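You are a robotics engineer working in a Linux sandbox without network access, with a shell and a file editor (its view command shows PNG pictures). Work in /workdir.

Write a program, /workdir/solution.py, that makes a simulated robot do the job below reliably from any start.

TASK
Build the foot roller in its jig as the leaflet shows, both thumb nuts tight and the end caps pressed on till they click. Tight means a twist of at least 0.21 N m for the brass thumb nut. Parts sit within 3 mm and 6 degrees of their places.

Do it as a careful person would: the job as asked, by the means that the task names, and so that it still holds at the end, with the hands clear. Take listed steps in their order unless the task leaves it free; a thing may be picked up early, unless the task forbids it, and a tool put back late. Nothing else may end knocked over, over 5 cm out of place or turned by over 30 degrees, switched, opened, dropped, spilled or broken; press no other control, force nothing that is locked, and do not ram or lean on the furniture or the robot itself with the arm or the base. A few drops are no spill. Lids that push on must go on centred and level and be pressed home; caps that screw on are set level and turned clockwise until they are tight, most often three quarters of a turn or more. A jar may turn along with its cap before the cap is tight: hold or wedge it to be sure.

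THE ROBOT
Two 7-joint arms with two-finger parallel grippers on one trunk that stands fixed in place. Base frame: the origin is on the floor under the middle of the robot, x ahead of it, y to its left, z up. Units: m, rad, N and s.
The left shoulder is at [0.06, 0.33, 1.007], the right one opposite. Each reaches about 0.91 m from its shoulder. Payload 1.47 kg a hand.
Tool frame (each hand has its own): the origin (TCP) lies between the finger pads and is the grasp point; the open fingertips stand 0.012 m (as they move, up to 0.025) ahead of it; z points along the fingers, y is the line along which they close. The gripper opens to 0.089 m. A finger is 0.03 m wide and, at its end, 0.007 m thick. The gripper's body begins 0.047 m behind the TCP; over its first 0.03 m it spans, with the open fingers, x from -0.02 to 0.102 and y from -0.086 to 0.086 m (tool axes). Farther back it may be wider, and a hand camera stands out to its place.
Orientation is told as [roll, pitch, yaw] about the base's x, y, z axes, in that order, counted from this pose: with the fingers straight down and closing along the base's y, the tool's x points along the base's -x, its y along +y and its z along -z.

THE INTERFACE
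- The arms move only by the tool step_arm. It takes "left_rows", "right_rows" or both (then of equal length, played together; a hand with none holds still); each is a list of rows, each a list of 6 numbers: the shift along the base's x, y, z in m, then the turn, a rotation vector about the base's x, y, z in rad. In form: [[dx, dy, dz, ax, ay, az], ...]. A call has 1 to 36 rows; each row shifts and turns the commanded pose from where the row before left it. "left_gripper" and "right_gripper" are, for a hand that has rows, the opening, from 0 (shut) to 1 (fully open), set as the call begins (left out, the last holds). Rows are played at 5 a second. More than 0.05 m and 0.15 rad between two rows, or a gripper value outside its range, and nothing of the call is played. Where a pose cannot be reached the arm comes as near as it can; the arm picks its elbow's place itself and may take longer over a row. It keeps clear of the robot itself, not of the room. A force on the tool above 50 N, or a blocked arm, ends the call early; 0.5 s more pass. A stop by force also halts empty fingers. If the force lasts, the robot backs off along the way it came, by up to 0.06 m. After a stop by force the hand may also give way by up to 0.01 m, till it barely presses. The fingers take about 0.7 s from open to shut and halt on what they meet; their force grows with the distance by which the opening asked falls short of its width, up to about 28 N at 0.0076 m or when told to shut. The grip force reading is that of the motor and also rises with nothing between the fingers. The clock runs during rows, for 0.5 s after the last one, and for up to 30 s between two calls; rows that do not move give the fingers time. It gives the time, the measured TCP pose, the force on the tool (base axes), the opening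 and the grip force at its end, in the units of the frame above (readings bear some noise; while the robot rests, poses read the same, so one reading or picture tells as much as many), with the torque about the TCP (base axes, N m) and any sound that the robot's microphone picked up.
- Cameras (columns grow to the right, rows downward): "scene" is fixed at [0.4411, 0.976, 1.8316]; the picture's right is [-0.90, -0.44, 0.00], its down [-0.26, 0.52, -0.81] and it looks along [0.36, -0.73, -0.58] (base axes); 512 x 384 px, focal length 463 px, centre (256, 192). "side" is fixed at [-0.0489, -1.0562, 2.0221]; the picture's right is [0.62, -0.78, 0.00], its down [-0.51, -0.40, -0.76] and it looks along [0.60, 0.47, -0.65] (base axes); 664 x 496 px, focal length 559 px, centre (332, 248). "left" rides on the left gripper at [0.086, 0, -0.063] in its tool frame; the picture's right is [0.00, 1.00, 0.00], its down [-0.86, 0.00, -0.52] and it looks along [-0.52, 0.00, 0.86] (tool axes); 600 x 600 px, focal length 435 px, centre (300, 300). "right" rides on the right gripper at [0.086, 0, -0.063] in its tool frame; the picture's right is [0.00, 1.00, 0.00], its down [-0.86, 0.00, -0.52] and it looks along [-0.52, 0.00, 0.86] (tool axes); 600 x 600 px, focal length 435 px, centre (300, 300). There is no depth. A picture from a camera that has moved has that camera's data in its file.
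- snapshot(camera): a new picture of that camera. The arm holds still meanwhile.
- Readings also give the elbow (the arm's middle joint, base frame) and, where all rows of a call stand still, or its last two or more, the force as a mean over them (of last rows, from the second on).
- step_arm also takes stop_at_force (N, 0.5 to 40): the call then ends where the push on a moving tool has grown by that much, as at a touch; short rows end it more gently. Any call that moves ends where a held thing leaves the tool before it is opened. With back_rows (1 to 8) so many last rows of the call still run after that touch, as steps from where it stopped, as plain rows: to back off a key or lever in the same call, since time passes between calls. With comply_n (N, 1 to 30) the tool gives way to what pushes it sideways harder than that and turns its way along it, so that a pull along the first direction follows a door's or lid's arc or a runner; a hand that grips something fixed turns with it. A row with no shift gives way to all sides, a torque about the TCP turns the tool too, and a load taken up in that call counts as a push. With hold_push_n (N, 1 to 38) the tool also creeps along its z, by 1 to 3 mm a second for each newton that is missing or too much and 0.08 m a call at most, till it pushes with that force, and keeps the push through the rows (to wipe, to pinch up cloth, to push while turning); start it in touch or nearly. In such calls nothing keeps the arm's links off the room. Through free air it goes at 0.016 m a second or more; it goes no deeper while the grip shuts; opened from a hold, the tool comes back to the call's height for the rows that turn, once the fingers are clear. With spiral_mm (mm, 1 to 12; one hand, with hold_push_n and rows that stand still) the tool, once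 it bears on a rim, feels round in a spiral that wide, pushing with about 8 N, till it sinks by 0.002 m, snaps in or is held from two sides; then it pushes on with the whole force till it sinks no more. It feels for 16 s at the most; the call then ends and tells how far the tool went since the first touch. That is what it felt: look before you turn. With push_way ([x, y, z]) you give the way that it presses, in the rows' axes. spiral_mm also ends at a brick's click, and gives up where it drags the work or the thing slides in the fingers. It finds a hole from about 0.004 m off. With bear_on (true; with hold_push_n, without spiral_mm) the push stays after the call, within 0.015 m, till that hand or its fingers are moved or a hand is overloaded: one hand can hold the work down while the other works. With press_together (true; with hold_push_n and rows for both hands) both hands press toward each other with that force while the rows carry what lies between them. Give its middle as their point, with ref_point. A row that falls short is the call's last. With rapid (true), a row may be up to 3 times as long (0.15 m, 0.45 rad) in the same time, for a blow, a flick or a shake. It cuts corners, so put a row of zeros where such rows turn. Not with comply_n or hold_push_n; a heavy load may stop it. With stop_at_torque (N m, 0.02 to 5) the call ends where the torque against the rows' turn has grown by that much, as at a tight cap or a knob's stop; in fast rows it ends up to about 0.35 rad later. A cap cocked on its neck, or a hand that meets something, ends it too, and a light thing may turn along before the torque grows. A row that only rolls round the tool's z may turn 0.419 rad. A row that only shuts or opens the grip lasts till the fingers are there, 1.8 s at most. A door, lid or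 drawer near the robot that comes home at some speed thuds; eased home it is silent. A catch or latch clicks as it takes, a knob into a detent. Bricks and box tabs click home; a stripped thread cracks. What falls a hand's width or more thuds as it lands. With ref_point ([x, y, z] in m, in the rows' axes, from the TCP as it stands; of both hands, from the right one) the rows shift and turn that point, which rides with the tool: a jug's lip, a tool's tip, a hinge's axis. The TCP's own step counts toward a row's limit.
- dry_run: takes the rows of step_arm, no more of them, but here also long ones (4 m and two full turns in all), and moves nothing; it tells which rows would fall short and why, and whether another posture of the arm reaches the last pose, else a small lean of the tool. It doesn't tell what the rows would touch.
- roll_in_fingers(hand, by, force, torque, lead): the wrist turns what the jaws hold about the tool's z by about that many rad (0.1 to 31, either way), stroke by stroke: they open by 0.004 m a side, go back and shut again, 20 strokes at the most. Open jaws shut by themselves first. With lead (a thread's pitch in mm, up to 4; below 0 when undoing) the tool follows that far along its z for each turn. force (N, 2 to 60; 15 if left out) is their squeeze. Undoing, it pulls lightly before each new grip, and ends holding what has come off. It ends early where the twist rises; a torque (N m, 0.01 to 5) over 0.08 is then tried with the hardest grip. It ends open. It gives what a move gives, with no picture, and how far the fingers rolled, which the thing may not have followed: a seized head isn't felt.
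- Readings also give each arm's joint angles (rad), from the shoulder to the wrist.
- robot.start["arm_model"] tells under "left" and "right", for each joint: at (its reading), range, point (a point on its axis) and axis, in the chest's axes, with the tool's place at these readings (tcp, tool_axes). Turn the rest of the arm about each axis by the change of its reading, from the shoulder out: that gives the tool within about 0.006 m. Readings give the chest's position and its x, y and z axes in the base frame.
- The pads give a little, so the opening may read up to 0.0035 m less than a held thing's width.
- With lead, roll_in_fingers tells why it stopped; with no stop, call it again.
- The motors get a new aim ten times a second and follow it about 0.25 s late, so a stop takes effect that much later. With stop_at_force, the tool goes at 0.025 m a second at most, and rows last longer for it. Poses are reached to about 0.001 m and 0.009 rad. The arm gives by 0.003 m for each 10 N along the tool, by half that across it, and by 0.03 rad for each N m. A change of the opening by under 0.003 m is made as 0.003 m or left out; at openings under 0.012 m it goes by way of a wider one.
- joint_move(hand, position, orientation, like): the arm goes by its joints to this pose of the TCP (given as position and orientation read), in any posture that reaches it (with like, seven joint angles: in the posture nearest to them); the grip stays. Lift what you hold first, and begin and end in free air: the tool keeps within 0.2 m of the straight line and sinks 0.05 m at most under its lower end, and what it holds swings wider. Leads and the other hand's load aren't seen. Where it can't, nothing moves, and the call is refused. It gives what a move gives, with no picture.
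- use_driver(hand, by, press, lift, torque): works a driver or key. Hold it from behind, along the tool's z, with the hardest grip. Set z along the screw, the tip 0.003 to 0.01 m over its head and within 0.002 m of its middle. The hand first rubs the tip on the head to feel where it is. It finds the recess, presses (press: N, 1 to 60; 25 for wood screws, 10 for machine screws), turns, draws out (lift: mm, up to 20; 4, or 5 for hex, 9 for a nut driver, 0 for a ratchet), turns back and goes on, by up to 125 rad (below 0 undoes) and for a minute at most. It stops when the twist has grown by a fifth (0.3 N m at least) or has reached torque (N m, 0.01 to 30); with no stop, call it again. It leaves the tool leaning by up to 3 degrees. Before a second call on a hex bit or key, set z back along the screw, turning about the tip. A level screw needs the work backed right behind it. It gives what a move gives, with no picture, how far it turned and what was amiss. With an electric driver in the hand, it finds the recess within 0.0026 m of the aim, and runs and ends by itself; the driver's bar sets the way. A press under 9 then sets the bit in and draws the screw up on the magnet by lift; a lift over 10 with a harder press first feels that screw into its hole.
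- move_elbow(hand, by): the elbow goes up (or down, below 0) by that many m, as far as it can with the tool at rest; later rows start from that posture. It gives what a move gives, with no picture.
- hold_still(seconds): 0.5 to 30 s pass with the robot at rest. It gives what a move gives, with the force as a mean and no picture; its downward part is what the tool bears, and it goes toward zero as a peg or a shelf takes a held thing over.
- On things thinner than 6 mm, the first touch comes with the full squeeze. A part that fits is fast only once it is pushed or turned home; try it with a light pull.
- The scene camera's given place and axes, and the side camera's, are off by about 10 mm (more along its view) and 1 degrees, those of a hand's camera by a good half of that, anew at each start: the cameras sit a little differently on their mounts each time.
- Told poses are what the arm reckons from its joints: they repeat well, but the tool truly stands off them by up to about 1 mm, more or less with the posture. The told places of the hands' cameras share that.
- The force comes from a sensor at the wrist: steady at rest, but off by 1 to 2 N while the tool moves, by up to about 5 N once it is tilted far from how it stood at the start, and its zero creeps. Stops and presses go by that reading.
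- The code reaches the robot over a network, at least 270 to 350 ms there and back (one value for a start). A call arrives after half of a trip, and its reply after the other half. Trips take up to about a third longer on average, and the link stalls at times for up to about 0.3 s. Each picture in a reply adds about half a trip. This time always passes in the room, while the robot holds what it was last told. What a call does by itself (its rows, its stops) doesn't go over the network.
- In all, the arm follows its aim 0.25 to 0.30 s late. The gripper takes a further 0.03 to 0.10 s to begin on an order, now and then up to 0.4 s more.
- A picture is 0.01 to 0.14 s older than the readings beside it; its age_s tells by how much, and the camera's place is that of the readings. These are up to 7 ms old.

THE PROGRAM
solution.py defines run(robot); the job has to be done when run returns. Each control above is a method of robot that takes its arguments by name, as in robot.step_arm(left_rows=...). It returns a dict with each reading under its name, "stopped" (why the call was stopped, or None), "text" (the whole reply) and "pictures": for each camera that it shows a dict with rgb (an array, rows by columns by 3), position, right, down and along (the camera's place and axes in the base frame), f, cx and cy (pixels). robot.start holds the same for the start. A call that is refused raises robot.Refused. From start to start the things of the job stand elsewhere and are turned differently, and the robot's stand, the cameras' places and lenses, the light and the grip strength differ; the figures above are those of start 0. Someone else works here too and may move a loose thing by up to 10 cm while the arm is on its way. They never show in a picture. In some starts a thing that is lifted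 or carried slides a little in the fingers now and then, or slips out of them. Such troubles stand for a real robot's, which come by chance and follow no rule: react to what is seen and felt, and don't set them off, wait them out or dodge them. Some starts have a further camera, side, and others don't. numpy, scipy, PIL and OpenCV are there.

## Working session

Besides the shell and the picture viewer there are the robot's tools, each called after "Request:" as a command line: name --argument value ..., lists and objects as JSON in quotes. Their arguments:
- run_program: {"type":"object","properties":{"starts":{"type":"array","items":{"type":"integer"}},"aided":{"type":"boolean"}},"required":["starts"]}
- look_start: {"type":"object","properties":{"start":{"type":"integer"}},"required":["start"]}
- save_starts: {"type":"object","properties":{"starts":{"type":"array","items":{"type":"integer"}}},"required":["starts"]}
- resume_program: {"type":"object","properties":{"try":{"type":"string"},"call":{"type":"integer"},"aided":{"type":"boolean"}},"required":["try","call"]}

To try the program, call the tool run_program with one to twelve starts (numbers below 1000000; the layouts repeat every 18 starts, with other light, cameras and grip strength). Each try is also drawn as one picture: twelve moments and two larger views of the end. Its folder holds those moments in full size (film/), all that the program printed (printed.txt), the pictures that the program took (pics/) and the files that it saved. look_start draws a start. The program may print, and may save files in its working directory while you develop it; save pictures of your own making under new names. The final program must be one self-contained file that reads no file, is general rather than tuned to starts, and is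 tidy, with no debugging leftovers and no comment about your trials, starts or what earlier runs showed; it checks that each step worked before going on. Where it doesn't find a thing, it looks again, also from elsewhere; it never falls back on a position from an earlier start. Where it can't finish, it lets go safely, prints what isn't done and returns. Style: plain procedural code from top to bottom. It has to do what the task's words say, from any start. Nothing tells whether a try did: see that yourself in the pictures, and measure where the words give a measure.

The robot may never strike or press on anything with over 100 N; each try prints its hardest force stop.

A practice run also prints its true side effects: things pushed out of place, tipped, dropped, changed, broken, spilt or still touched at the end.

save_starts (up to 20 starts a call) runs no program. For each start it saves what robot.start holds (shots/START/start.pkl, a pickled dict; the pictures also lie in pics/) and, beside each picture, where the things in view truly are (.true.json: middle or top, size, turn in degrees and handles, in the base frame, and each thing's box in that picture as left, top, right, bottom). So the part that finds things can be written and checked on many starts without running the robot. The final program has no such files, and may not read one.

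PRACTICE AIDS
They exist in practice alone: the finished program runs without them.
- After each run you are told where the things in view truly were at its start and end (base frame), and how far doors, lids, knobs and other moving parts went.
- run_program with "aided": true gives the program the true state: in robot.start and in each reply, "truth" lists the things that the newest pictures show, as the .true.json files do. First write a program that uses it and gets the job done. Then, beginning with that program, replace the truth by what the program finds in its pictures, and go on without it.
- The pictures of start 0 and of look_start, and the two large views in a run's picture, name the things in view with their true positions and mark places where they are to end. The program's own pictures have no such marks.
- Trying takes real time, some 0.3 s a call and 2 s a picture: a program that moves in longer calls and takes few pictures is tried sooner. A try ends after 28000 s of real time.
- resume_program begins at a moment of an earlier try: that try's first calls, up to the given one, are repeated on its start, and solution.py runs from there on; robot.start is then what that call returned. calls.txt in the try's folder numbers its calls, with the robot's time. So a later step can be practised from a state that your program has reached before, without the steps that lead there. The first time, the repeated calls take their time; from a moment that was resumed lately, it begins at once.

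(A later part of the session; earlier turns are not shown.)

```bash
cd /workdir; sed -n 1,105p runs/015_start4/log.txt | cut -c1-210
```

```text
   0.0 > first_survey
   0.9   . r step_ 1 g0.0890 0.3462 -0.3075 1.1164 F [0.0, 0.0, -0.1] Tz 0.0 w 0.0888 0.1 
   4.2     . l joint 0  0.4199 0.5599 1.0995 F [-1.1, -1.1, -0.7] Tz 0.06 w 0.0888 0.0 [-1.3 -0.6  0.5  2.3  0.8  1.1 -1.1] 
   4.2   < fly left P(0.4200 0.5600 1.1000|z 0.52 0.00 -0.86|x 0.86 -0.00 0.52) = True cpu 0.0
   7.3     . r joint 0  0.5697 -0.5501 1.0796 F [0.0, 0.6, -0.1] Tz -0.07 w 0.0888 0.2 [-0.5 -0.1 -0.   2.   0.4  0.8 -0.7] 
   7.3   < fly right P(0.5700 -0.5500 1.0800|z 0.52 0.00 -0.86|x 0.86 -0.00 0.52) = True cpu 0.0
   9.4     . r joint 0  0.5699 -0.3495 1.0798 F [0.2, 0.0, 0.1] Tz -0.03 w 0.0888 0.0 [-0.7 -0.3  0.6  2.2  0.4  0.7 -0.3] 
   9.4   < fly right P(0.5700 -0.3500 1.0800|z 0.52 0.00 -0.86|x 0.86 -0.00 0.52) = True cpu 0.0
  12.5     . r joint 0  0.5701 -0.1499 1.0798 F [-0.2, 0.3, -0.4] Tz -0.03 w 0.0888 0.1 [ 0.5 -0.2 -0.1  2.1 -0.3  0.7  0.6] 
  12.5   < fly right P(0.5700 -0.1500 1.0800|z 0.52 0.00 -0.86|x 0.86 -0.00 0.52) = True cpu 0.0
  12.5   calibrate [ 1.2797  4.1907 -2.5743] [134. 149. 122.] 0.8700196408529741
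  14.8   . l step_ 1 g0.0890 0.4200 0.5600 1.0997 F [-1.3, -1.3, -0.3] Tz 0.1 w 0.0888 0.0 
  17.9     . r joint 0  0.4196 -0.5600 1.0996 F [-0.2, 0.0, -0.4] Tz -0.03 w 0.0888 0.0 [-1.4 -0.6  0.5  2.3  0.8  1.1 -1.2] 
  17.9   < fly right P(0.4200 -0.5600 1.1000|z 0.52 0.00 -0.86|x 0.86 -0.00 0.52) = True cpu 0.0
  20.8     . l joint 0  0.5694 0.3507 1.0799 F [-1.2, -1.0, -0.3] Tz 0.07 w 0.0888 0.0 [-0.7 -0.3  0.6  2.2  0.3  0.7 -0.3] 
  20.8   < fly left P(0.5700 0.3500 1.0800|z 0.52 0.00 -0.86|x 0.86 -0.00 0.52) = True cpu 0.0
  24.6     . l joint 0  0.5700 0.1502 1.0797 F [-1.3, -1.2, -0.1] Tz 0.09 w 0.0888 0.0 [ 0.5 -0.2 -0.1  2.1 -0.3  0.7  0.6] 
  24.6   < fly left P(0.5700 0.1500 1.0800|z 0.52 0.00 -0.86|x 0.86 -0.00 0.52) = True cpu 0.0
  26.8     . l joint 0  0.5697 -0.0205 1.0796 F [-1.5, -1.4, -0.6] Tz 0.1 w 0.0888 0.1 [ 0.9  0.2 -0.2  1.7 -0.4  0.9  0.9] 
  26.8   < fly left P(0.5700 -0.0200 1.0800|z 0.52 0.00 -0.86|x 0.86 -0.00 0.52) = True cpu 0.0
  26.8   calibrate [-7.1025 -2.8397 12.7974] [118. 138. 119.] 0.6024774774774774
  31.8     . l joint 0  0.4195 0.5601 1.1004 F [-1.2, -1.0, -0.1] Tz 0.08 w 0.0888 0.0 [-1.4 -0.6  0.5  2.3  0.8  1.1 -1.1] 
  31.8   < fly left P(0.4200 0.5600 1.1000|z 0.52 0.00 -0.86|x 0.86 -0.00 0.52) = True cpu 0.0
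  35.9     . r joint 0  0.4883 -0.1902 0.9946 F [0.1, 0.5, -0.3] Tz -0.05 w 0.0888 0.1 [ 1.3 -0.6 -0.8  2.5 -1.   0.8  1.1] 
  35.9   < fly right P(0.4885 -0.1905 0.9950|z 0.52 0.00 -0.86|x 0.86 -0.00 0.52) = True cpu 0.0
  35.9   < measure_rods {v6} range(0, 4) = True P(0.5809 -0.2001 0.0005|z 0.00 0.00 1.00|x 0.01 1.00 0.00) 1.5653 cpu 0.5
  35.9 < first_survey = None
  35.9 > fit_part ribbed 0 0.787
  35.9   > bring ribbed 0 0.787 0
  35.9     > search ribbed 1
  35.9     < search = True
  35.9     > examine ribbed P(0.5695 -0.0010 0.7680|z 0.00 0.00 1.00|x -1.00 0.00 0.00) P(0.5812 -0.1311 0.8955|z 0.00 0.00 1.00|x 0.01 1.00 0.00)
  40.7         . r joint 0  0.4397 0.0345 0.9948 F [0.1, 0.0, -0.3] Tz -0.02 w 0.0888 0.0 [ 0.8 -0.1 -0.1  2.3 -0.3  0.4  0.4] 
  40.7       < fly right P(0.4397 0.0342 0.9950|z 0.43 0.28 -0.86|x 0.72 0.46 0.52) = True cpu 0.0
  43.6         . r joint 0  0.5484 -0.1335 0.9952 F [-0.1, 0.3, -0.1] Tz -0.05 w 0.0888 0.1 [-0.  -0.1  0.4  2.3  0.4  0.4 -0.5] 
  43.6       < fly right P(0.5481 -0.1338 0.9950|z 0.43 0.28 -0.86|x 0.72 0.46 0.52) = True cpu 0.0
  43.6       < fit_loose_part ribbed P(0.5715 0.0030 0.7680|z 0.00 0.00 1.00|x 0.00 1.00 0.00) = (P(0.5720 0.0012 0.7687|z -0.00 -0.00 1.00|x 1.00 -0.03 0.00),0.9103) cpu 0.2
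  43.6     < examine = P(0.5720 0.0012 0.7687|z -0.00 -0.00 1.00|x 1.00 -0.03 0.00)
  43.6     < plan_move ribbed P(0.5720 0.0012 0.7687|z -0.00 -0.00 1.00|x 1.00 -0.03 0.00) = (left,P(-0.0083 0.0000 0.0175|z 0.52 -0.00 -0.85|x 0.85 -0.00 0.52),None) cpu 0.2
  43.6     > pick_up left ribbed P(0.5720 0.0012 0.7687|z -0.00 -0.00 1.00|x 1.00 -0.03 0.00) P(-0.0083 0.0000 0.0175|z 0.52 -0.00 -0.85|x 0.85 -0.00 0.52)
  46.3       . l step_ 1 g0.0560 0.4195 0.5602 1.1004 F [-1.2, -1.1, -0.6] Tz 0.07 w 0.0561 0.0 
  48.9         . r joint 0  0.4201 -0.5607 1.1002 F [-0.1, 0.2, 0.0] Tz -0.03 w 0.0888 0.0 [-1.4 -0.6  0.5  2.3  0.8  1.1 -1.1] 
  48.9       < fly right P(0.4200 -0.5600 1.1000|z 0.52 0.00 -0.86|x 0.86 -0.00 0.52) = True cpu 0.0
  52.2         . l joint 0  0.5700 0.0021 0.9933 F [-1.2, -0.8, -0.2] Tz 0.09 w 0.0561 0.1 [ 0.6  0.1 -0.   2.1  0.1  0.4 -0.1] 
  54.9         . l step_ 9  0.5702 0.0027 0.8384 F [-1.1, -0.9, 0.1] Tz 0.11 w 0.0561 0.1 
  54.9       < fly left P(0.5704 0.0025 0.8380|z 0.42 -0.31 -0.85|x 0.69 -0.50 0.52) = True cpu 0.0
  54.9       measure ribbed v9 d [-2.06 -2.05 -0.16] rot [0. 0. 0.] score 0.94 P(0.5700 -0.0008 0.7685|z -0.00 -0.00 1.00|x 1.00 -0.03 0.00)
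  56.8       . l step_ 2  0.5679 0.0008 0.8353 F [-1.0, -0.8, 0.0] Tz 0.1 w 0.0561 0.1 
  60.3       . l step_ 13  0.5684 0.0008 0.7878 F [-0.8, -0.8, 0.2] Tz 0.09 w 0.0561 0.1 
  61.8       . l step_ 1 g0.0000 0.5684 0.0007 0.7880 F [-0.5, -0.7, 0.1] Tz 0.08 w 0.0399 27.9 
  61.8       measure ribbed v10 d [ 0.07 -0.   -0.18] rot [ 0.  0. -0.] score 0.88 P(0.5701 -0.0006 0.7683|z 0.00 0.00 1.00|x 0.81 -0.59 0.00)
  61.8     < pick_up = P(-0.0085 -0.0000 0.0180|z 0.52 0.00 -0.85|x 0.85 0.00 0.52)
  61.8     > put_on left ribbed P(-0.0085 -0.0000 0.0180|z 0.52 0.00 -0.85|x 0.85 0.00 0.52) 0 0.787
  61.8       > inspect left ribbed P(-0.0085 -0.0000 0.0180|z 0.52 0.00 -0.85|x 0.85 0.00 0.52) P(0.5801 -0.1293 0.9152|z 0.26 -0.45 -0.85|x 0.43 -0.74 0.52)
  65.8           . l step_ 12  0.5678 0.0001 0.9937 F [-1.0, -0.7, -0.4] Tz 0.09 w 0.0399 28.1 
  67.7           . l joint 0  0.5401 -0.0596 0.9933 F [-0.4, -0.2, -0.1] Tz 0.03 w 0.0399 28.2 [ 1.   0.2 -0.4  1.9  0.5  0.6 -0.8] 
  69.2           . l step_ 3  0.5403 -0.0595 0.9720 F [-0.7, -0.2, 0.1] Tz 0.05 w 0.0399 27.7 
  69.2         < fly left P(0.5401 -0.0600 0.9718|z 0.26 -0.45 -0.85|x 0.43 -0.74 0.52) = True cpu 0.0
  69.2         < measure_rods {v11} (0,1,2,3) = True P(0.5777 -0.1998 -0.0011|z 0.00 0.00 1.00|x 0.01 1.00 0.00) 1.5650 cpu 0.0
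  69.2         measure ribbed v11 d [-0.25  0.02  0.11] rot [ 0.    -0.001  0.   ] score 0.89 P(0.5411 -0.0608 0.9521|z 0.00 0.00 1.00|x 0.50 -0.87 0.00)
  69.2       < inspect = P(-0.0085 -0.0000 0.0180|z 0.52 0.00 -0.85|x 0.85 0.00 0.52)
  69.2       > feel_down left ribbed P(0.5770 -0.1289 0.9137|z 0.26 -0.45 -0.85|x 0.43 -0.74 0.52) ((0,0,0))
  71.7         . l step_ 5  0.5766 -0.1298 0.9720 F [-0.8, -0.3, -0.2] Tz 0.08 w 0.0399 27.6 
  73.0         . l step_ 2  0.5771 -0.1285 0.9536 F [-0.5, -0.5, -0.1] Tz 0.06 w 0.0399 28.0 
  74.3         . l step_ 2  0.5771 -0.1287 0.9542 F [-0.5, -0.1, -0.1] Tz 0.04 w 0.0399 27.9 
  79.8         . l step_ 23  0.5771 -0.1292 0.9108 F [-0.6, -0.5, 0.1] Tz 0.05 w 0.0399 27.7 
  79.8       < feel_down = True
  83.3       . l step_ 13  0.5769 -0.1292 0.8635 F [-0.7, -0.6, 0.1] Tz 0.08 w 0.0399 27.4 
  84.6       . l step_ 1 g0.0480 0.5770 -0.1293 0.8640 F [-0.3, -0.6, 0.5] Tz 0.05 w 0.048 0.2 
  84.6     < put_on = True
  84.6   < bring = left
  84.6   > is_in_place left ribbed 0 0.787
  87.1       . l step_ 8  0.5773 -0.1290 0.9938 F [-0.6, -0.3, 0.2] Tz 0.05 w 0.048 0.1 
  90.9       . l joint 0  0.4076 -0.1306 0.9952 F [-1.5, -1.8, -0.8] Tz 0.18 w 0.048 0.2 [ 1.4  0.1 -0.2  2.  -0.9  0.9  1.7] 
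  90.9     < fly left P(0.4081 -0.1308 0.9950|z 0.72 0.00 -0.70|x 0.70 -0.00 0.72) = True cpu 0.0
  90.9   < is_in_place = True
  90.9 < fit_part = left
  90.9 > fit_part studded 1 0.787
  90.9   > bring studded 1 0.787 0
  90.9     > search studded 1
  90.9     < search = True
  90.9     > examine studded P(0.5285 -0.3959 0.7680|z 0.00 0.00 1.00|x 0.24 0.97 0.00) P(0.5778 -0.1768 0.8939|z 0.00 0.00 1.00|x 0.01 1.00 0.00)
  95.7         . l joint 0  0.4197 0.5604 1.0997 F [-0.9, -1.2, -0.3] Tz 0.09 w 0.048 0.0 [-1.3 -0.6  0.5  2.3  0.7  1.1 -1.1] 
  95.7       < fly left P(0.4200 0.5600 1.1000|z 0.52 0.00 -0.86|x 0.86 -0.00 0.52) = True cpu 0.0
  99.5         . r joint 0  0.4535 -0.2841 0.9949 F [-0.1, 0.2, -0.1] Tz -0.02 w 0.0888 0.0 [ 1.2 -0.9 -0.8  2.6 -1.1  1.   1.1] 
  99.5       < fly right P(0.4534 -0.2843 0.9950|z 0.51 -0.07 -0.86|x 0.85 -0.12 0.52) = True cpu 0.0
 103.8         . r joint 0  0.4253 -0.4822 0.9944 F [-0.4, 0.5, -0.3] Tz -0.04 w 0.0888 0.1 [-1.  -0.7  0.5  2.7  0.9  0.7 -0.9] 
 103.8       < fly right P(0.4255 -0.4824 0.9950|z 0.51 -0.07 -0.86|x 0.85 -0.12 0.52) = True cpu 0.0
 103.8       < fit_loose_part studded P(0.5308 -0.3968 0.7680|z 0.00 0.00 1.00|x 0.71 0.71 0.00) = (P(0.5290 -0.3979 0.7690|z 0.00 -0.00 1.00|x 1.00 0.04 -0.00),0.7871) cpu 0.2
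 103.8     < examine = P(0.5290 -0.3979 0.7690|z 0.00 -0.00 1.00|x 1.00 0.04 -0.00)
 103.8     < plan_move studded P(0.5290 -0.3979 0.7690|z 0.00 -0.00 1.00|x 1.00 0.04 -0.00) = (right,P(-0.0092 0.0000 0.0171|z 0.64 -0.00 -0.76|x 0.76 -0.00 0.64),None) cpu 0.2
 103.8     > pick_up right studded P(0.5290 -0.3979 0.7690|z 0.00 -0.00 1.00|x 1.00 0.04 -0.00) P(-0.0092 0.0000 0.0171|z 0.64 -0.00 -0.76|x 0.76 -0.00 0.64)
 106.5       . r step_ 1 g0.0560 0.4253 -0.4823 0.9956 F [-0.3, 0.5, -0.4] Tz -0.05 w 0.0561 0.0 
 109.8         . r joint 0  0.5255 -0.3962 0.9929 F [-0.3, 0.6, -0.4] Tz -0.05 w 0.0561 0.1 [ 0.5 -0.4 -0.7  2.6 -1.1  0.4  1. ] 
 112.5         . r step_ 9  0.5253 -0.3971 0.8376 F [-0.4, 0.4, -0.3] Tz -0.02 w 0.0561 0.1 
 112.5       < fly right P(0.5253 -0.3966 0.8380|z 0.61 -0.21 -0.76|x 0.72 -0.25 0.64) = True cpu 0.0
 112.5       measure studded v15 d [-0.68 -1.6   0.02] rot [-0.  0. -0.] score 0.79 P(0.5284 -0.3995 0.7690|z 0.00 -0.00 1.00|x 1.00 0.04 -0.00)
 114.5       . r step_ 2  0.5251 -0.3978 0.8358 F [-0.3, 0.2, -0.1] Tz -0.02 w 0.0561 0.0 
 118.0       . r step_ 13  0.5240 -0.3987 0.7882 F [-0.1, 0.3, -0.3] Tz -0.03 w 0.0561 0.2 
 119.8       . r step_ 1 g0.0000 0.5241 -0.3987 0.7884 F [-0.2, 0.4, -0.2] Tz -0.05 w 0.0381 27.8 
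 119.8       measure studded v16 d [-0.44 -0.01  0.11] rot [-0.  0.  0.] score 0.73 P(0.5280 -0.4000 0.7691|z -0.00 0.00 1.00|x 0.95 -0.32 0.00)
 119.8     < pick_up = P(-0.0096 0.0002 0.0169|z 0.64 -0.00 -0.76|x 0.76 -0.00 0.64)
 119.8     > put_on right studded P(-0.0096 0.0002 0.0169|z 0.64 -0.00 -0.76|x 0.76 -0.00 0.64) 1 0.787
 119.8       > inspect right studded P(-0.0096 0.0002 0.0169|z 0.64 -0.00 -0.76|x 0.76 -0.00 0.64) P(0.5759 -0.1798 0.9130|z 0.32 0.56 -0.76|x 0.38 0.66 0.64)
 123.7           . r step_ 12  0.5248 -0.3983 0.9924 F [-0.1, 0.3, -0.5] Tz -0.02 w 0.0381 27.2 
```

```bash
cd /workdir && grep -n "fit_part\|STOP\|||\|REFUSED" runs/015_start4/log.txt | cut -c1-260; sed -n 325,385p runs/015_start4/log.txt | cut -c1-230
```

```text
28:  35.9 > fit_part ribbed 0 0.787
77:  90.9 < fit_part = left
78:  90.9 > fit_part studded 1 0.787
121: 145.5       . r step_ 1 g0.0480 0.5787 -0.1799 0.9014 F [-0.2, 0.2, -0.6] Tz -0.05 w 0.048 0.1  || heard: thud
129: 152.1 < fit_part = right
130: 152.1 > fit_part studded 2 0.787
179: 205.8 < fit_part = right
180: 205.8 > fit_part ribbed 3 0.787
222: 254.4       . l step_ 6  0.5768 -0.2669 0.9004 F [-0.2, -0.5, -0.7] Tz 0.06 w 0.0399 28.0 STOP stopped in row 6 (left hand): the force on the tool changed by as much as was asked; the commanded pose now li
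231: 260.9 < fit_part = left
232: 260.9 > fit_part studded 0 0.825
285: 327.5 < fit_part = left
286: 327.5 > fit_part jade 1 0.825
339: 389.3 < fit_part = left
340: 389.3 > fit_part jade 2 0.825
370: 425.7           . l joint 0  0.5367 0.0776 1.0520 F [-2.9, -4.6, -0.7] Tz 0.29 w 0.0 18.5 [ 1.3 -0.2 -0.8  2.2 -0.3  0.6  0.2] STOP stopped (left hand): the held thing left the tool; the commanded pose is now the measured one || heard: thud || stopped (le
377: 427.8       . r step_ 1 g0.0890 0.4197 -0.5600 1.0992 F [0.0, 0.7, -0.4] Tz -0.06 w 0.0888 0.0  || heard: thud
 371.5         . l step_ 2  0.5776 -0.1754 0.9544 F [-0.6, -0.9, -0.6] Tz 0.07 w 0.0384 27.9 
 372.8         . l step_ 2  0.5764 -0.1749 0.9538 F [-0.5, -0.7, -0.7] Tz 0.05 w 0.0384 27.7 
 374.2         . l step_ 2  0.5778 -0.1755 0.9537 F [-0.5, -0.8, -0.6] Tz 0.05 w 0.0384 27.8 
 379.6         . l step_ 23  0.5772 -0.1756 0.9091 F [-0.5, -0.4, -0.8] Tz 0.04 w 0.0384 27.9 
 379.6       < feel_down = True
 381.9       . l step_ 7  0.5778 -0.1749 0.8883 F [-0.5, -0.9, -0.6] Tz 0.05 w 0.0384 28.3 
 383.2       . l step_ 1 g0.0480 0.5778 -0.1750 0.8888 F [-0.7, -0.7, 0.5] Tz 0.06 w 0.0471 0.1 
 383.2     < put_on = True
 383.2   < bring = left
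 383.2   > is_in_place left jade 1 0.825
 385.6       . l step_ 7  0.5776 -0.1748 0.9931 F [-0.5, -0.6, 0.4] Tz 0.04 w 0.0471 0.1 
 389.3       . l joint 0  0.4081 -0.1760 0.9951 F [-1.8, -2.1, -0.4] Tz 0.21 w 0.0471 0.1 [ 1.4  0.3 -0.2  1.8 -0.9  0.9  1.7] 
 389.3     < fly left P(0.4081 -0.1768 0.9950|z 0.72 0.00 -0.70|x 0.70 -0.00 0.72) = True cpu 0.0
 389.3   < is_in_place = True
 389.3 < fit_part = left
 389.3 > fit_part jade 2 0.825
 389.3   > bring jade 2 0.825 0
 389.3     > search jade 1
 389.3     < search = True
 389.3     > examine jade P(0.5165 0.1430 0.7680|z 0.00 0.00 1.00|x -1.00 0.00 0.00) P(0.5780 -0.2228 0.8937|z 0.00 0.00 1.00|x 0.00 1.00 0.00)
 394.1         . l joint 0  0.4200 0.5605 1.0997 F [-1.2, -1.7, -0.3] Tz 0.12 w 0.0471 0.1 [-1.4 -0.6  0.5  2.3  0.7  1.1 -1.1] 
 394.1       < fly left P(0.4200 0.5600 1.1000|z 0.52 0.00 -0.86|x 0.86 -0.00 0.52) = True cpu 0.0
 397.9         . r joint 0  0.3994 0.1488 0.9943 F [-0.5, 0.6, -0.3] Tz -0.06 w 0.048 0.0 [ 1.   0.1  0.   2.1 -0.2  0.4  0.3] 
 397.9       < fly right P(0.4000 0.1477 0.9950|z 0.36 0.37 -0.86|x 0.59 0.62 0.52) = True cpu 0.0
 400.4         . r joint 0  0.5260 0.0091 0.9949 F [0.3, 0.6, -0.2] Tz -0.03 w 0.048 0.1 [ 0.7  0.  -0.1  2.1  0.2  0.4 -0.4] 
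 400.4       < fly right P(0.5259 0.0088 0.9950|z 0.36 0.37 -0.86|x 0.59 0.62 0.52) = True cpu 0.0
 400.4       < fit_loose_part jade P(0.5162 0.1444 0.7680|z 0.00 0.00 1.00|x -0.89 0.45 0.00) = (P(0.5161 0.1435 0.7690|z -0.00 -0.00 1.00|x 0.99 0.16 0.00),0.9056) cpu 0.2
 400.4     < examine = P(0.5161 0.1435 0.7690|z -0.00 -0.00 1.00|x 0.99 0.16 0.00)
 400.4     < plan_move jade P(0.5161 0.1435 0.7690|z -0.00 -0.00 1.00|x 0.99 0.16 0.00) = (left,P(-0.0083 0.0000 0.0175|z 0.52 -0.00 -0.85|x 0.85 -0.00 0.52),None) cpu 0.2
 400.4     > pick_up left jade P(0.5161 0.1435 0.7690|z -0.00 -0.00 1.00|x 0.99 0.16 0.00) P(-0.0083 0.0000 0.0175|z 0.52 -0.00 -0.85|x 0.85 -0.00 0.52)
 402.7       . l step_ 1 g0.0560 0.4203 0.5603 1.0998 F [-1.4, -1.5, -0.4] Tz 0.1 w 0.0564 0.0 
 406.1         . r joint 0  0.4194 -0.5597 1.0992 F [0.3, 0.7, 0.1] Tz -0.06 w 0.048 0.0 [-1.4 -0.6  0.5  2.3  0.8  1.1 -1.2] 
 406.1       < fly right P(0.4200 -0.5600 1.1000|z 0.52 0.00 -0.86|x 0.86 -0.00 0.52) = True cpu 0.0
 410.2         . l joint 0  0.5137 0.1446 0.9935 F [-0.9, -1.3, -0.5] Tz 0.11 w 0.0564 0.1 [ 1.3 -0.4 -0.9  2.4 -0.8  0.5  0.6] 
 412.9         . l step_ 9  0.5137 0.1439 0.8381 F [-1.2, -1.4, 0.0] Tz 0.12 w 0.0564 0.1 
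 412.9       < fly left P(0.5141 0.1442 0.8383|z 0.50 -0.16 -0.85|x 0.81 -0.26 0.52) = True cpu 0.0
 412.9       measure jade v45 d [-1.6  -2.46 -0.26] rot [-0.  0.  0.] score 0.94 P(0.5145 0.1411 0.7687|z -0.00 -0.00 1.00|x 0.99 0.16 0.00)
 414.8       . l step_ 2  0.5120 0.1414 0.8360 F [-1.0, -1.7, 0.1] Tz 0.14 w 0.0564 0.1 
 418.5       . l step_ 14  0.5128 0.1411 0.7882 F [-1.2, -1.5, -0.2] Tz 0.12 w 0.0564 0.1 
 419.7       . l step_ 1 g0.0000 0.5127 0.1411 0.7883 F [-1.1, -1.4, 0.0] Tz 0.1 w 0.0399 28.1 
 419.7       measure jade v46 d [-0.58  0.16 -0.23] rot [ 0.  0. -0.] score 0.87 P(0.5143 0.1407 0.7685|z 0.00 0.00 1.00|x 0.95 -0.31 0.00)
 419.7     < pick_up = P(-0.0091 0.0000 0.0176|z 0.52 -0.00 -0.85|x 0.85 0.00 0.52)
 419.7     > put_on left jade P(-0.0091 0.0000 0.0176|z 0.52 -0.00 -0.85|x 0.85 0.00 0.52) 2 0.825
 419.7       > inspect left jade P(-0.0091 0.0000 0.0176|z 0.52 -0.00 -0.85|x 0.85 0.00 0.52) P(0.5773 -0.2215 0.9135|z 0.26 -0.45 -0.85|x 0.43 -0.74 0.52)
 423.9           . l step_ 12  0.5129 0.1415 0.9930 F [-1.1, -1.4, -1.2] Tz 0.13 w 0.0399 28.0 
 425.7           . l joint 0  0.5367 0.0776 1.0520 F [-2.9, -4.6, -0.7] Tz 0.29 w 0.0 18.5 [ 1.3 -0.2 -0.8  2.2 -0.3  0.6  0.2] STOP stopped (left hand): the held thing left the tool; the commanded pose is now the measured one || 
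 425.7         < fly left P(0.5373 -0.1522 0.9718|z 0.26 -0.45 -0.85|x 0.43 -0.74 0.52) = False cpu 0.0
 425.7       < inspect = None
 425.7     < put_on = False
 425.7   < bring = None
 425.7   > bring jade 2 0.825 1
 425.7     > search jade 1
 427.8       . r step_ 1 g0.0890 0.4197 -0.5600 1.0992 F [0.0, 0.7, -0.4] Tz -0.06 w 0.0888 0.0  || heard: thud
 431.9         . l joint 0  0.4201 0.5600 1.0997 F [-0.7, -1.5, -0.2] Tz 0.11 w 0.0 19.2 [-1.4 -0.6  0.5  2.3  0.7  1.1 -1.1] 
 431.9       < fly left P(0.4200 0.5600 1.1000|z 0.52 0.00 -0.86|x 0.86 -0.00 0.52) = True cpu 0.0
 434.7         . r joint 0  0.5697 -0.5496 1.0796 F [0.1, 0.5, 0.1] Tz -0.05 w 0.0888 0.1 [-0.5 -0.1  0.   2.   0.4  0.8 -0.7] 
 434.7       < fly right P(0.5700 -0.5500 1.0800|z 0.52 0.00 -0.86|x 0.86 -0.00 0.52) = True cpu 0.0
 437.1         . r joint 0  0.5693 -0.3507 1.0796 F [-0.1, 0.2, -0.3] Tz -0.01 w 0.0888 0.0 [-0.7 -0.3  0.6  2.2  0.4  0.7 -0.3] 
 437.1       < fly right P(0.5700 -0.3500 1.0800|z 0.52 0.00 -0.86|x 0.86 -0.00 0.52) = True cpu 0.0
 440.1         . r joint 0  0.5695 -0.1503 1.0798 F [-0.1, 0.4, -0.1] Tz -0.02 w 0.0888 0.0 [ 0.5 -0.2 -0.1  2.1 -0.3  0.7  0.6] 
 440.1       < fly right P(0.5700 -0.1500 1.0800|z 0.52 0.00 -0.86|x 0.86 -0.00 0.52) = True cpu 0.0
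```

```bash
cd /workdir && grep -n "> fit_part\|STOP\|||\|REFUSED\|= None$\|= False" runs/015_start0/log.txt | grep -v "first_survey" | cut -c1-250; grep "measure_rods" runs/015_start0/log.txt | awk '{print $1,$4,$5,$7,$8,$9,$10,$(NF-2)}' | sed 's/|z//'
```

```text
26:  32.9 > fit_part ribbed 0 0.787
76:  82.4 > fit_part studded 1 0.787
114: 124.0         . r step_ 23  0.7290 -0.1789 0.9214 F [0.9, 1.4, -0.7] Tz -0.02 w 0.0384 27.5 STOP stopped in row 20 (right hand): the force on the tool changed by as much as was asked; the commanded pose now 
116: 125.5       < feel_down = False
128: 138.6         . r step_ 23  0.7291 -0.1786 0.9206 F [0.0, 1.1, -0.8] Tz 0.01 w 0.0384 28.2 STOP stopped in row 20 (right hand): the force on the tool changed by as much as was asked; the commanded pose now 
131: 146.2         . r step_ 23  0.7296 -0.1783 0.9217 F [-0.4, 1.4, -0.1] Tz -0.04 w 0.0384 27.9 STOP stopped in row 20 (right hand): the force on the tool changed by as much as was asked; the commanded pose now 
137: 157.7         . r step_ 23  0.7290 -0.1782 0.9212 F [0.3, 1.6, -0.5] Tz -0.05 w 0.0384 27.4 STOP stopped in row 21 (right hand): the force on the tool changed by as much as was asked; the commanded pose now 
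143: 168.9       . r step_ 1 g0.0480 0.7274 -0.1774 0.8997 F [0.5, 2.0, -0.4] Tz -0.05 w 0.0485 0.0  || heard: thud
152: 174.9 > fit_part studded 2 0.787
202: 224.4 > fit_part ribbed 3 0.787
252: 277.8 > fit_part studded 0 0.825
302: 329.4 > fit_part jade 1 0.825
352: 381.9 > fit_part jade 2 0.825
402: 432.7 > fit_part studded 3 0.825
449: 475.7 > fit_part ribbed 0 0.863
487: 516.1         . l step_ 23  0.7253 -0.1243 0.9503 F [0.3, -0.6, 0.5] Tz -0.02 w 0.0384 27.2 STOP stopped in row 5 (left hand): the force on the tool changed by as much as was asked; the commanded pose now li
489: 517.4       < feel_down = False
504: 534.5         . l step_ 23  0.7258 -0.1251 0.9243 F [0.3, 0.1, 0.9] Tz -0.03 w 0.0384 26.7 STOP stopped in row 18 (left hand): the force on the tool changed by as much as was asked; the commanded pose now l
510: 545.4         . l step_ 23  0.7268 -0.1247 0.9243 F [0.5, -1.1, 1.1] Tz -0.03 w 0.0384 27.2 STOP stopped in row 18 (left hand): the force on the tool changed by as much as was asked; the commanded pose now l
516: 556.4         . l step_ 23  0.7259 -0.1248 0.9242 F [0.8, -1.9, 0.9] Tz -0.04 w 0.0384 27.2 STOP stopped in row 18 (left hand): the force on the tool changed by as much as was asked; the commanded pose now l
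522: 565.4         . l step_ 24  0.7251 -0.1235 0.9496 F [0.4, -0.8, 0.4] Tz -0.02 w 0.0384 26.3 STOP stopped in row 7 (left hand): the force on the tool changed by as much as was asked; the commanded pose now li
528: 573.6         . l step_ 23  0.7246 -0.1243 0.9494 F [1.9, -0.8, 1.2] Tz -0.05 w 0.0384 27.4 STOP stopped in row 5 (left hand): the force on the tool changed by as much as was asked; the commanded pose now li
531: 581.1         . l step_ 23  0.7255 -0.1267 0.9224 F [1.4, -1.6, 0.4] Tz -0.04 w 0.0384 27.5 STOP stopped in row 19 (left hand): the force on the tool changed by as much as was asked; the commanded pose now l
539: 594.7       . l step_ 9  0.7262 -0.1262 0.9072 F [2.4, -1.7, 0.5] Tz -0.07 w 0.0384 26.9 STOP stopped in row 4 (left hand): the force on the tool changed by as much as was asked; the commanded pose now li
549: 601.4 > fit_part studded 1 0.863
601: 657.6 > fit_part studded 2 0.863
651: 708.9 > fit_part ribbed 3 0.863
701: 756.3 > fit_part bar 0 0.893
729: 789.6       . r step_ 15  0.6045 -0.1924 0.7704 F [0.9, -0.6, 0.1] Tz -0.05 w 0.05 28.1 STOP stopped in row 12 (right hand): the force on the tool changed by as much as was asked; the commanded pose now 
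731: 790.9     < lay_down = None
732: 790.9   < bring = None
781: 842.2 > fit_part nut 0 0.916
816: 877.9         . r step_ 8  0.7239 -0.1314 0.9380 F [1.3, 1.4, 0.2] Tz -0.1 w 0.0272 28.3 STOP stopped in row 7 (right hand): the force on the tool changed by as much as was asked; the commanded pose now l
818: 879.3       < feel_down = False
830: 890.3         . r step_ 8  0.7205 -0.1319 0.9418 F [1.3, 1.9, -1.4] Tz -0.14 w 0.0269 28.1 STOP stopped in row 6 (right hand): the force on the tool changed by as much as was asked; the commanded pose now l
836: 898.4         . r step_ 8  0.7224 -0.1316 0.9438 F [1.1, 2.1, -0.4] Tz -0.14 w 0.0269 27.8 STOP stopped in row 5 (right hand): the force on the tool changed by as much as was asked; the commanded pose now l
842: 906.7         . r step_ 8  0.7210 -0.1299 0.9437 F [0.9, 2.2, -0.3] Tz -0.14 w 0.0269 27.8 STOP stopped in row 6 (right hand): the force on the tool changed by as much as was asked; the commanded pose now l
845: 911.3         . r step_ 8  0.7212 -0.1311 0.9443 F [1.8, 0.9, -0.9] Tz -0.07 w 0.0269 27.6 STOP stopped in row 6 (right hand): the force on the tool changed by as much as was asked; the commanded pose now l
965:1170.1   . r step_ 13  0.7289 -0.1296 0.9315 F [1.4, 2.5, 0.1] Tz -0.08 w 0.0275 27.8 STOP stopped in row 2 (right hand): the torque grew by the amount asked; the commanded pose is now the measured one
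1000:1205.2 < tighten = None
1001:1205.2 > fit_part nut 3 0.916
1040:1244.3         . r step_ 8  0.7321 -0.2677 0.9392 F [0.5, 1.5, -0.1] Tz -0.03 w 0.0269 28.0 STOP stopped in row 8 (right hand): the force on the tool changed by as much as was asked; the commanded pose now l
1154:1499.7   . r step_ 13  0.7302 -0.2674 0.9318 F [1.1, 0.8, -0.1] Tz -0.2 w 0.0264 28.1 STOP stopped in row 3 (right hand): the torque grew by the amount asked; the commanded pose is now the measured one
1189:1535.2 < tighten = None
1190:1535.2 > fit_part cap 1 0.91
1260:1609.4   . r step_ 3  0.7279 -0.1755 0.9462 F [-0.4, 0.9, 11.6] Tz -0.01 w 0.0 22.0  || heard: snap
1262:1610.9 < press_cap = None
1263:1610.9 > fit_part cap 2 0.91
1313:1660.1   < is_in_place = False
1367:1743.4   < search = False
32.9 {v6} range(0, = True P(0.7295 -0.1991 1.5704
60.4 {v11} (0,1,2,3) True P(0.7299 -0.1993 0.0003 1.5702
111.6 {v17} (0,1,2,3) True P(0.7298 -0.1995 0.0001 1.5705
129.9 {v18} (0,1,2,3) True P(0.7301 -0.1994 -0.0002 1.5769
202.5 {v24} (0,1,2,3) True P(0.7294 -0.1994 -0.0001 1.5762
253.3 {v30} (0,1,2,3) True P(0.7293 -0.1993 -0.0003 1.5759
307.4 {v36} (0,1,2,3) True P(0.7298 -0.1993 0.0002 1.5701
359.2 {v42} (0,1,2,3) True P(0.7296 -0.1993 0.0001 1.5796
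410.0 {v48} (0,1,2,3) True P(0.7299 -0.1993 -0.0001 1.5728
459.2 {v54} (0,1,2,3) True P(0.7294 -0.1990 0.0005 1.5742
509.0 {v60} (0,1,2,3) True P(0.7285 -0.1989 -0.0008 1.5705
522.3 {v61} (0,1,2,3) True P(0.7287 -0.1992 -0.0009 1.5670
635.5 {v67} (0,1,2,3) True P(0.7292 -0.1988 0.0002 1.5800
686.9 {v73} (0,1,2,3) True P(0.7297 -0.1988 0.0003 1.5769
735.8 {v79} (0,1,2,3) True P(0.7294 -0.1989 -0.0005 1.5788
821.7 {v89} (0,1,2,3) True P(0.7299 -0.1988 0.0002 1.5752
871.7 {v95} (0,1,2,3) True P(0.7295 -0.1987 -0.0005 1.5720
884.4 {v96} (0,1,2,3) True P(0.7293 -0.1984 -0.0006 1.5759
1234.1 {v102} (1,2,3) True P(0.7293 -0.1984 -0.0002 1.5793
1564.2 {v108} (1,2) True P(0.7292 -0.1985 -0.0002 1.5729
1641.9 {v114} (2) True P(0.7292 -0.1986 0.0000 1.5729
```

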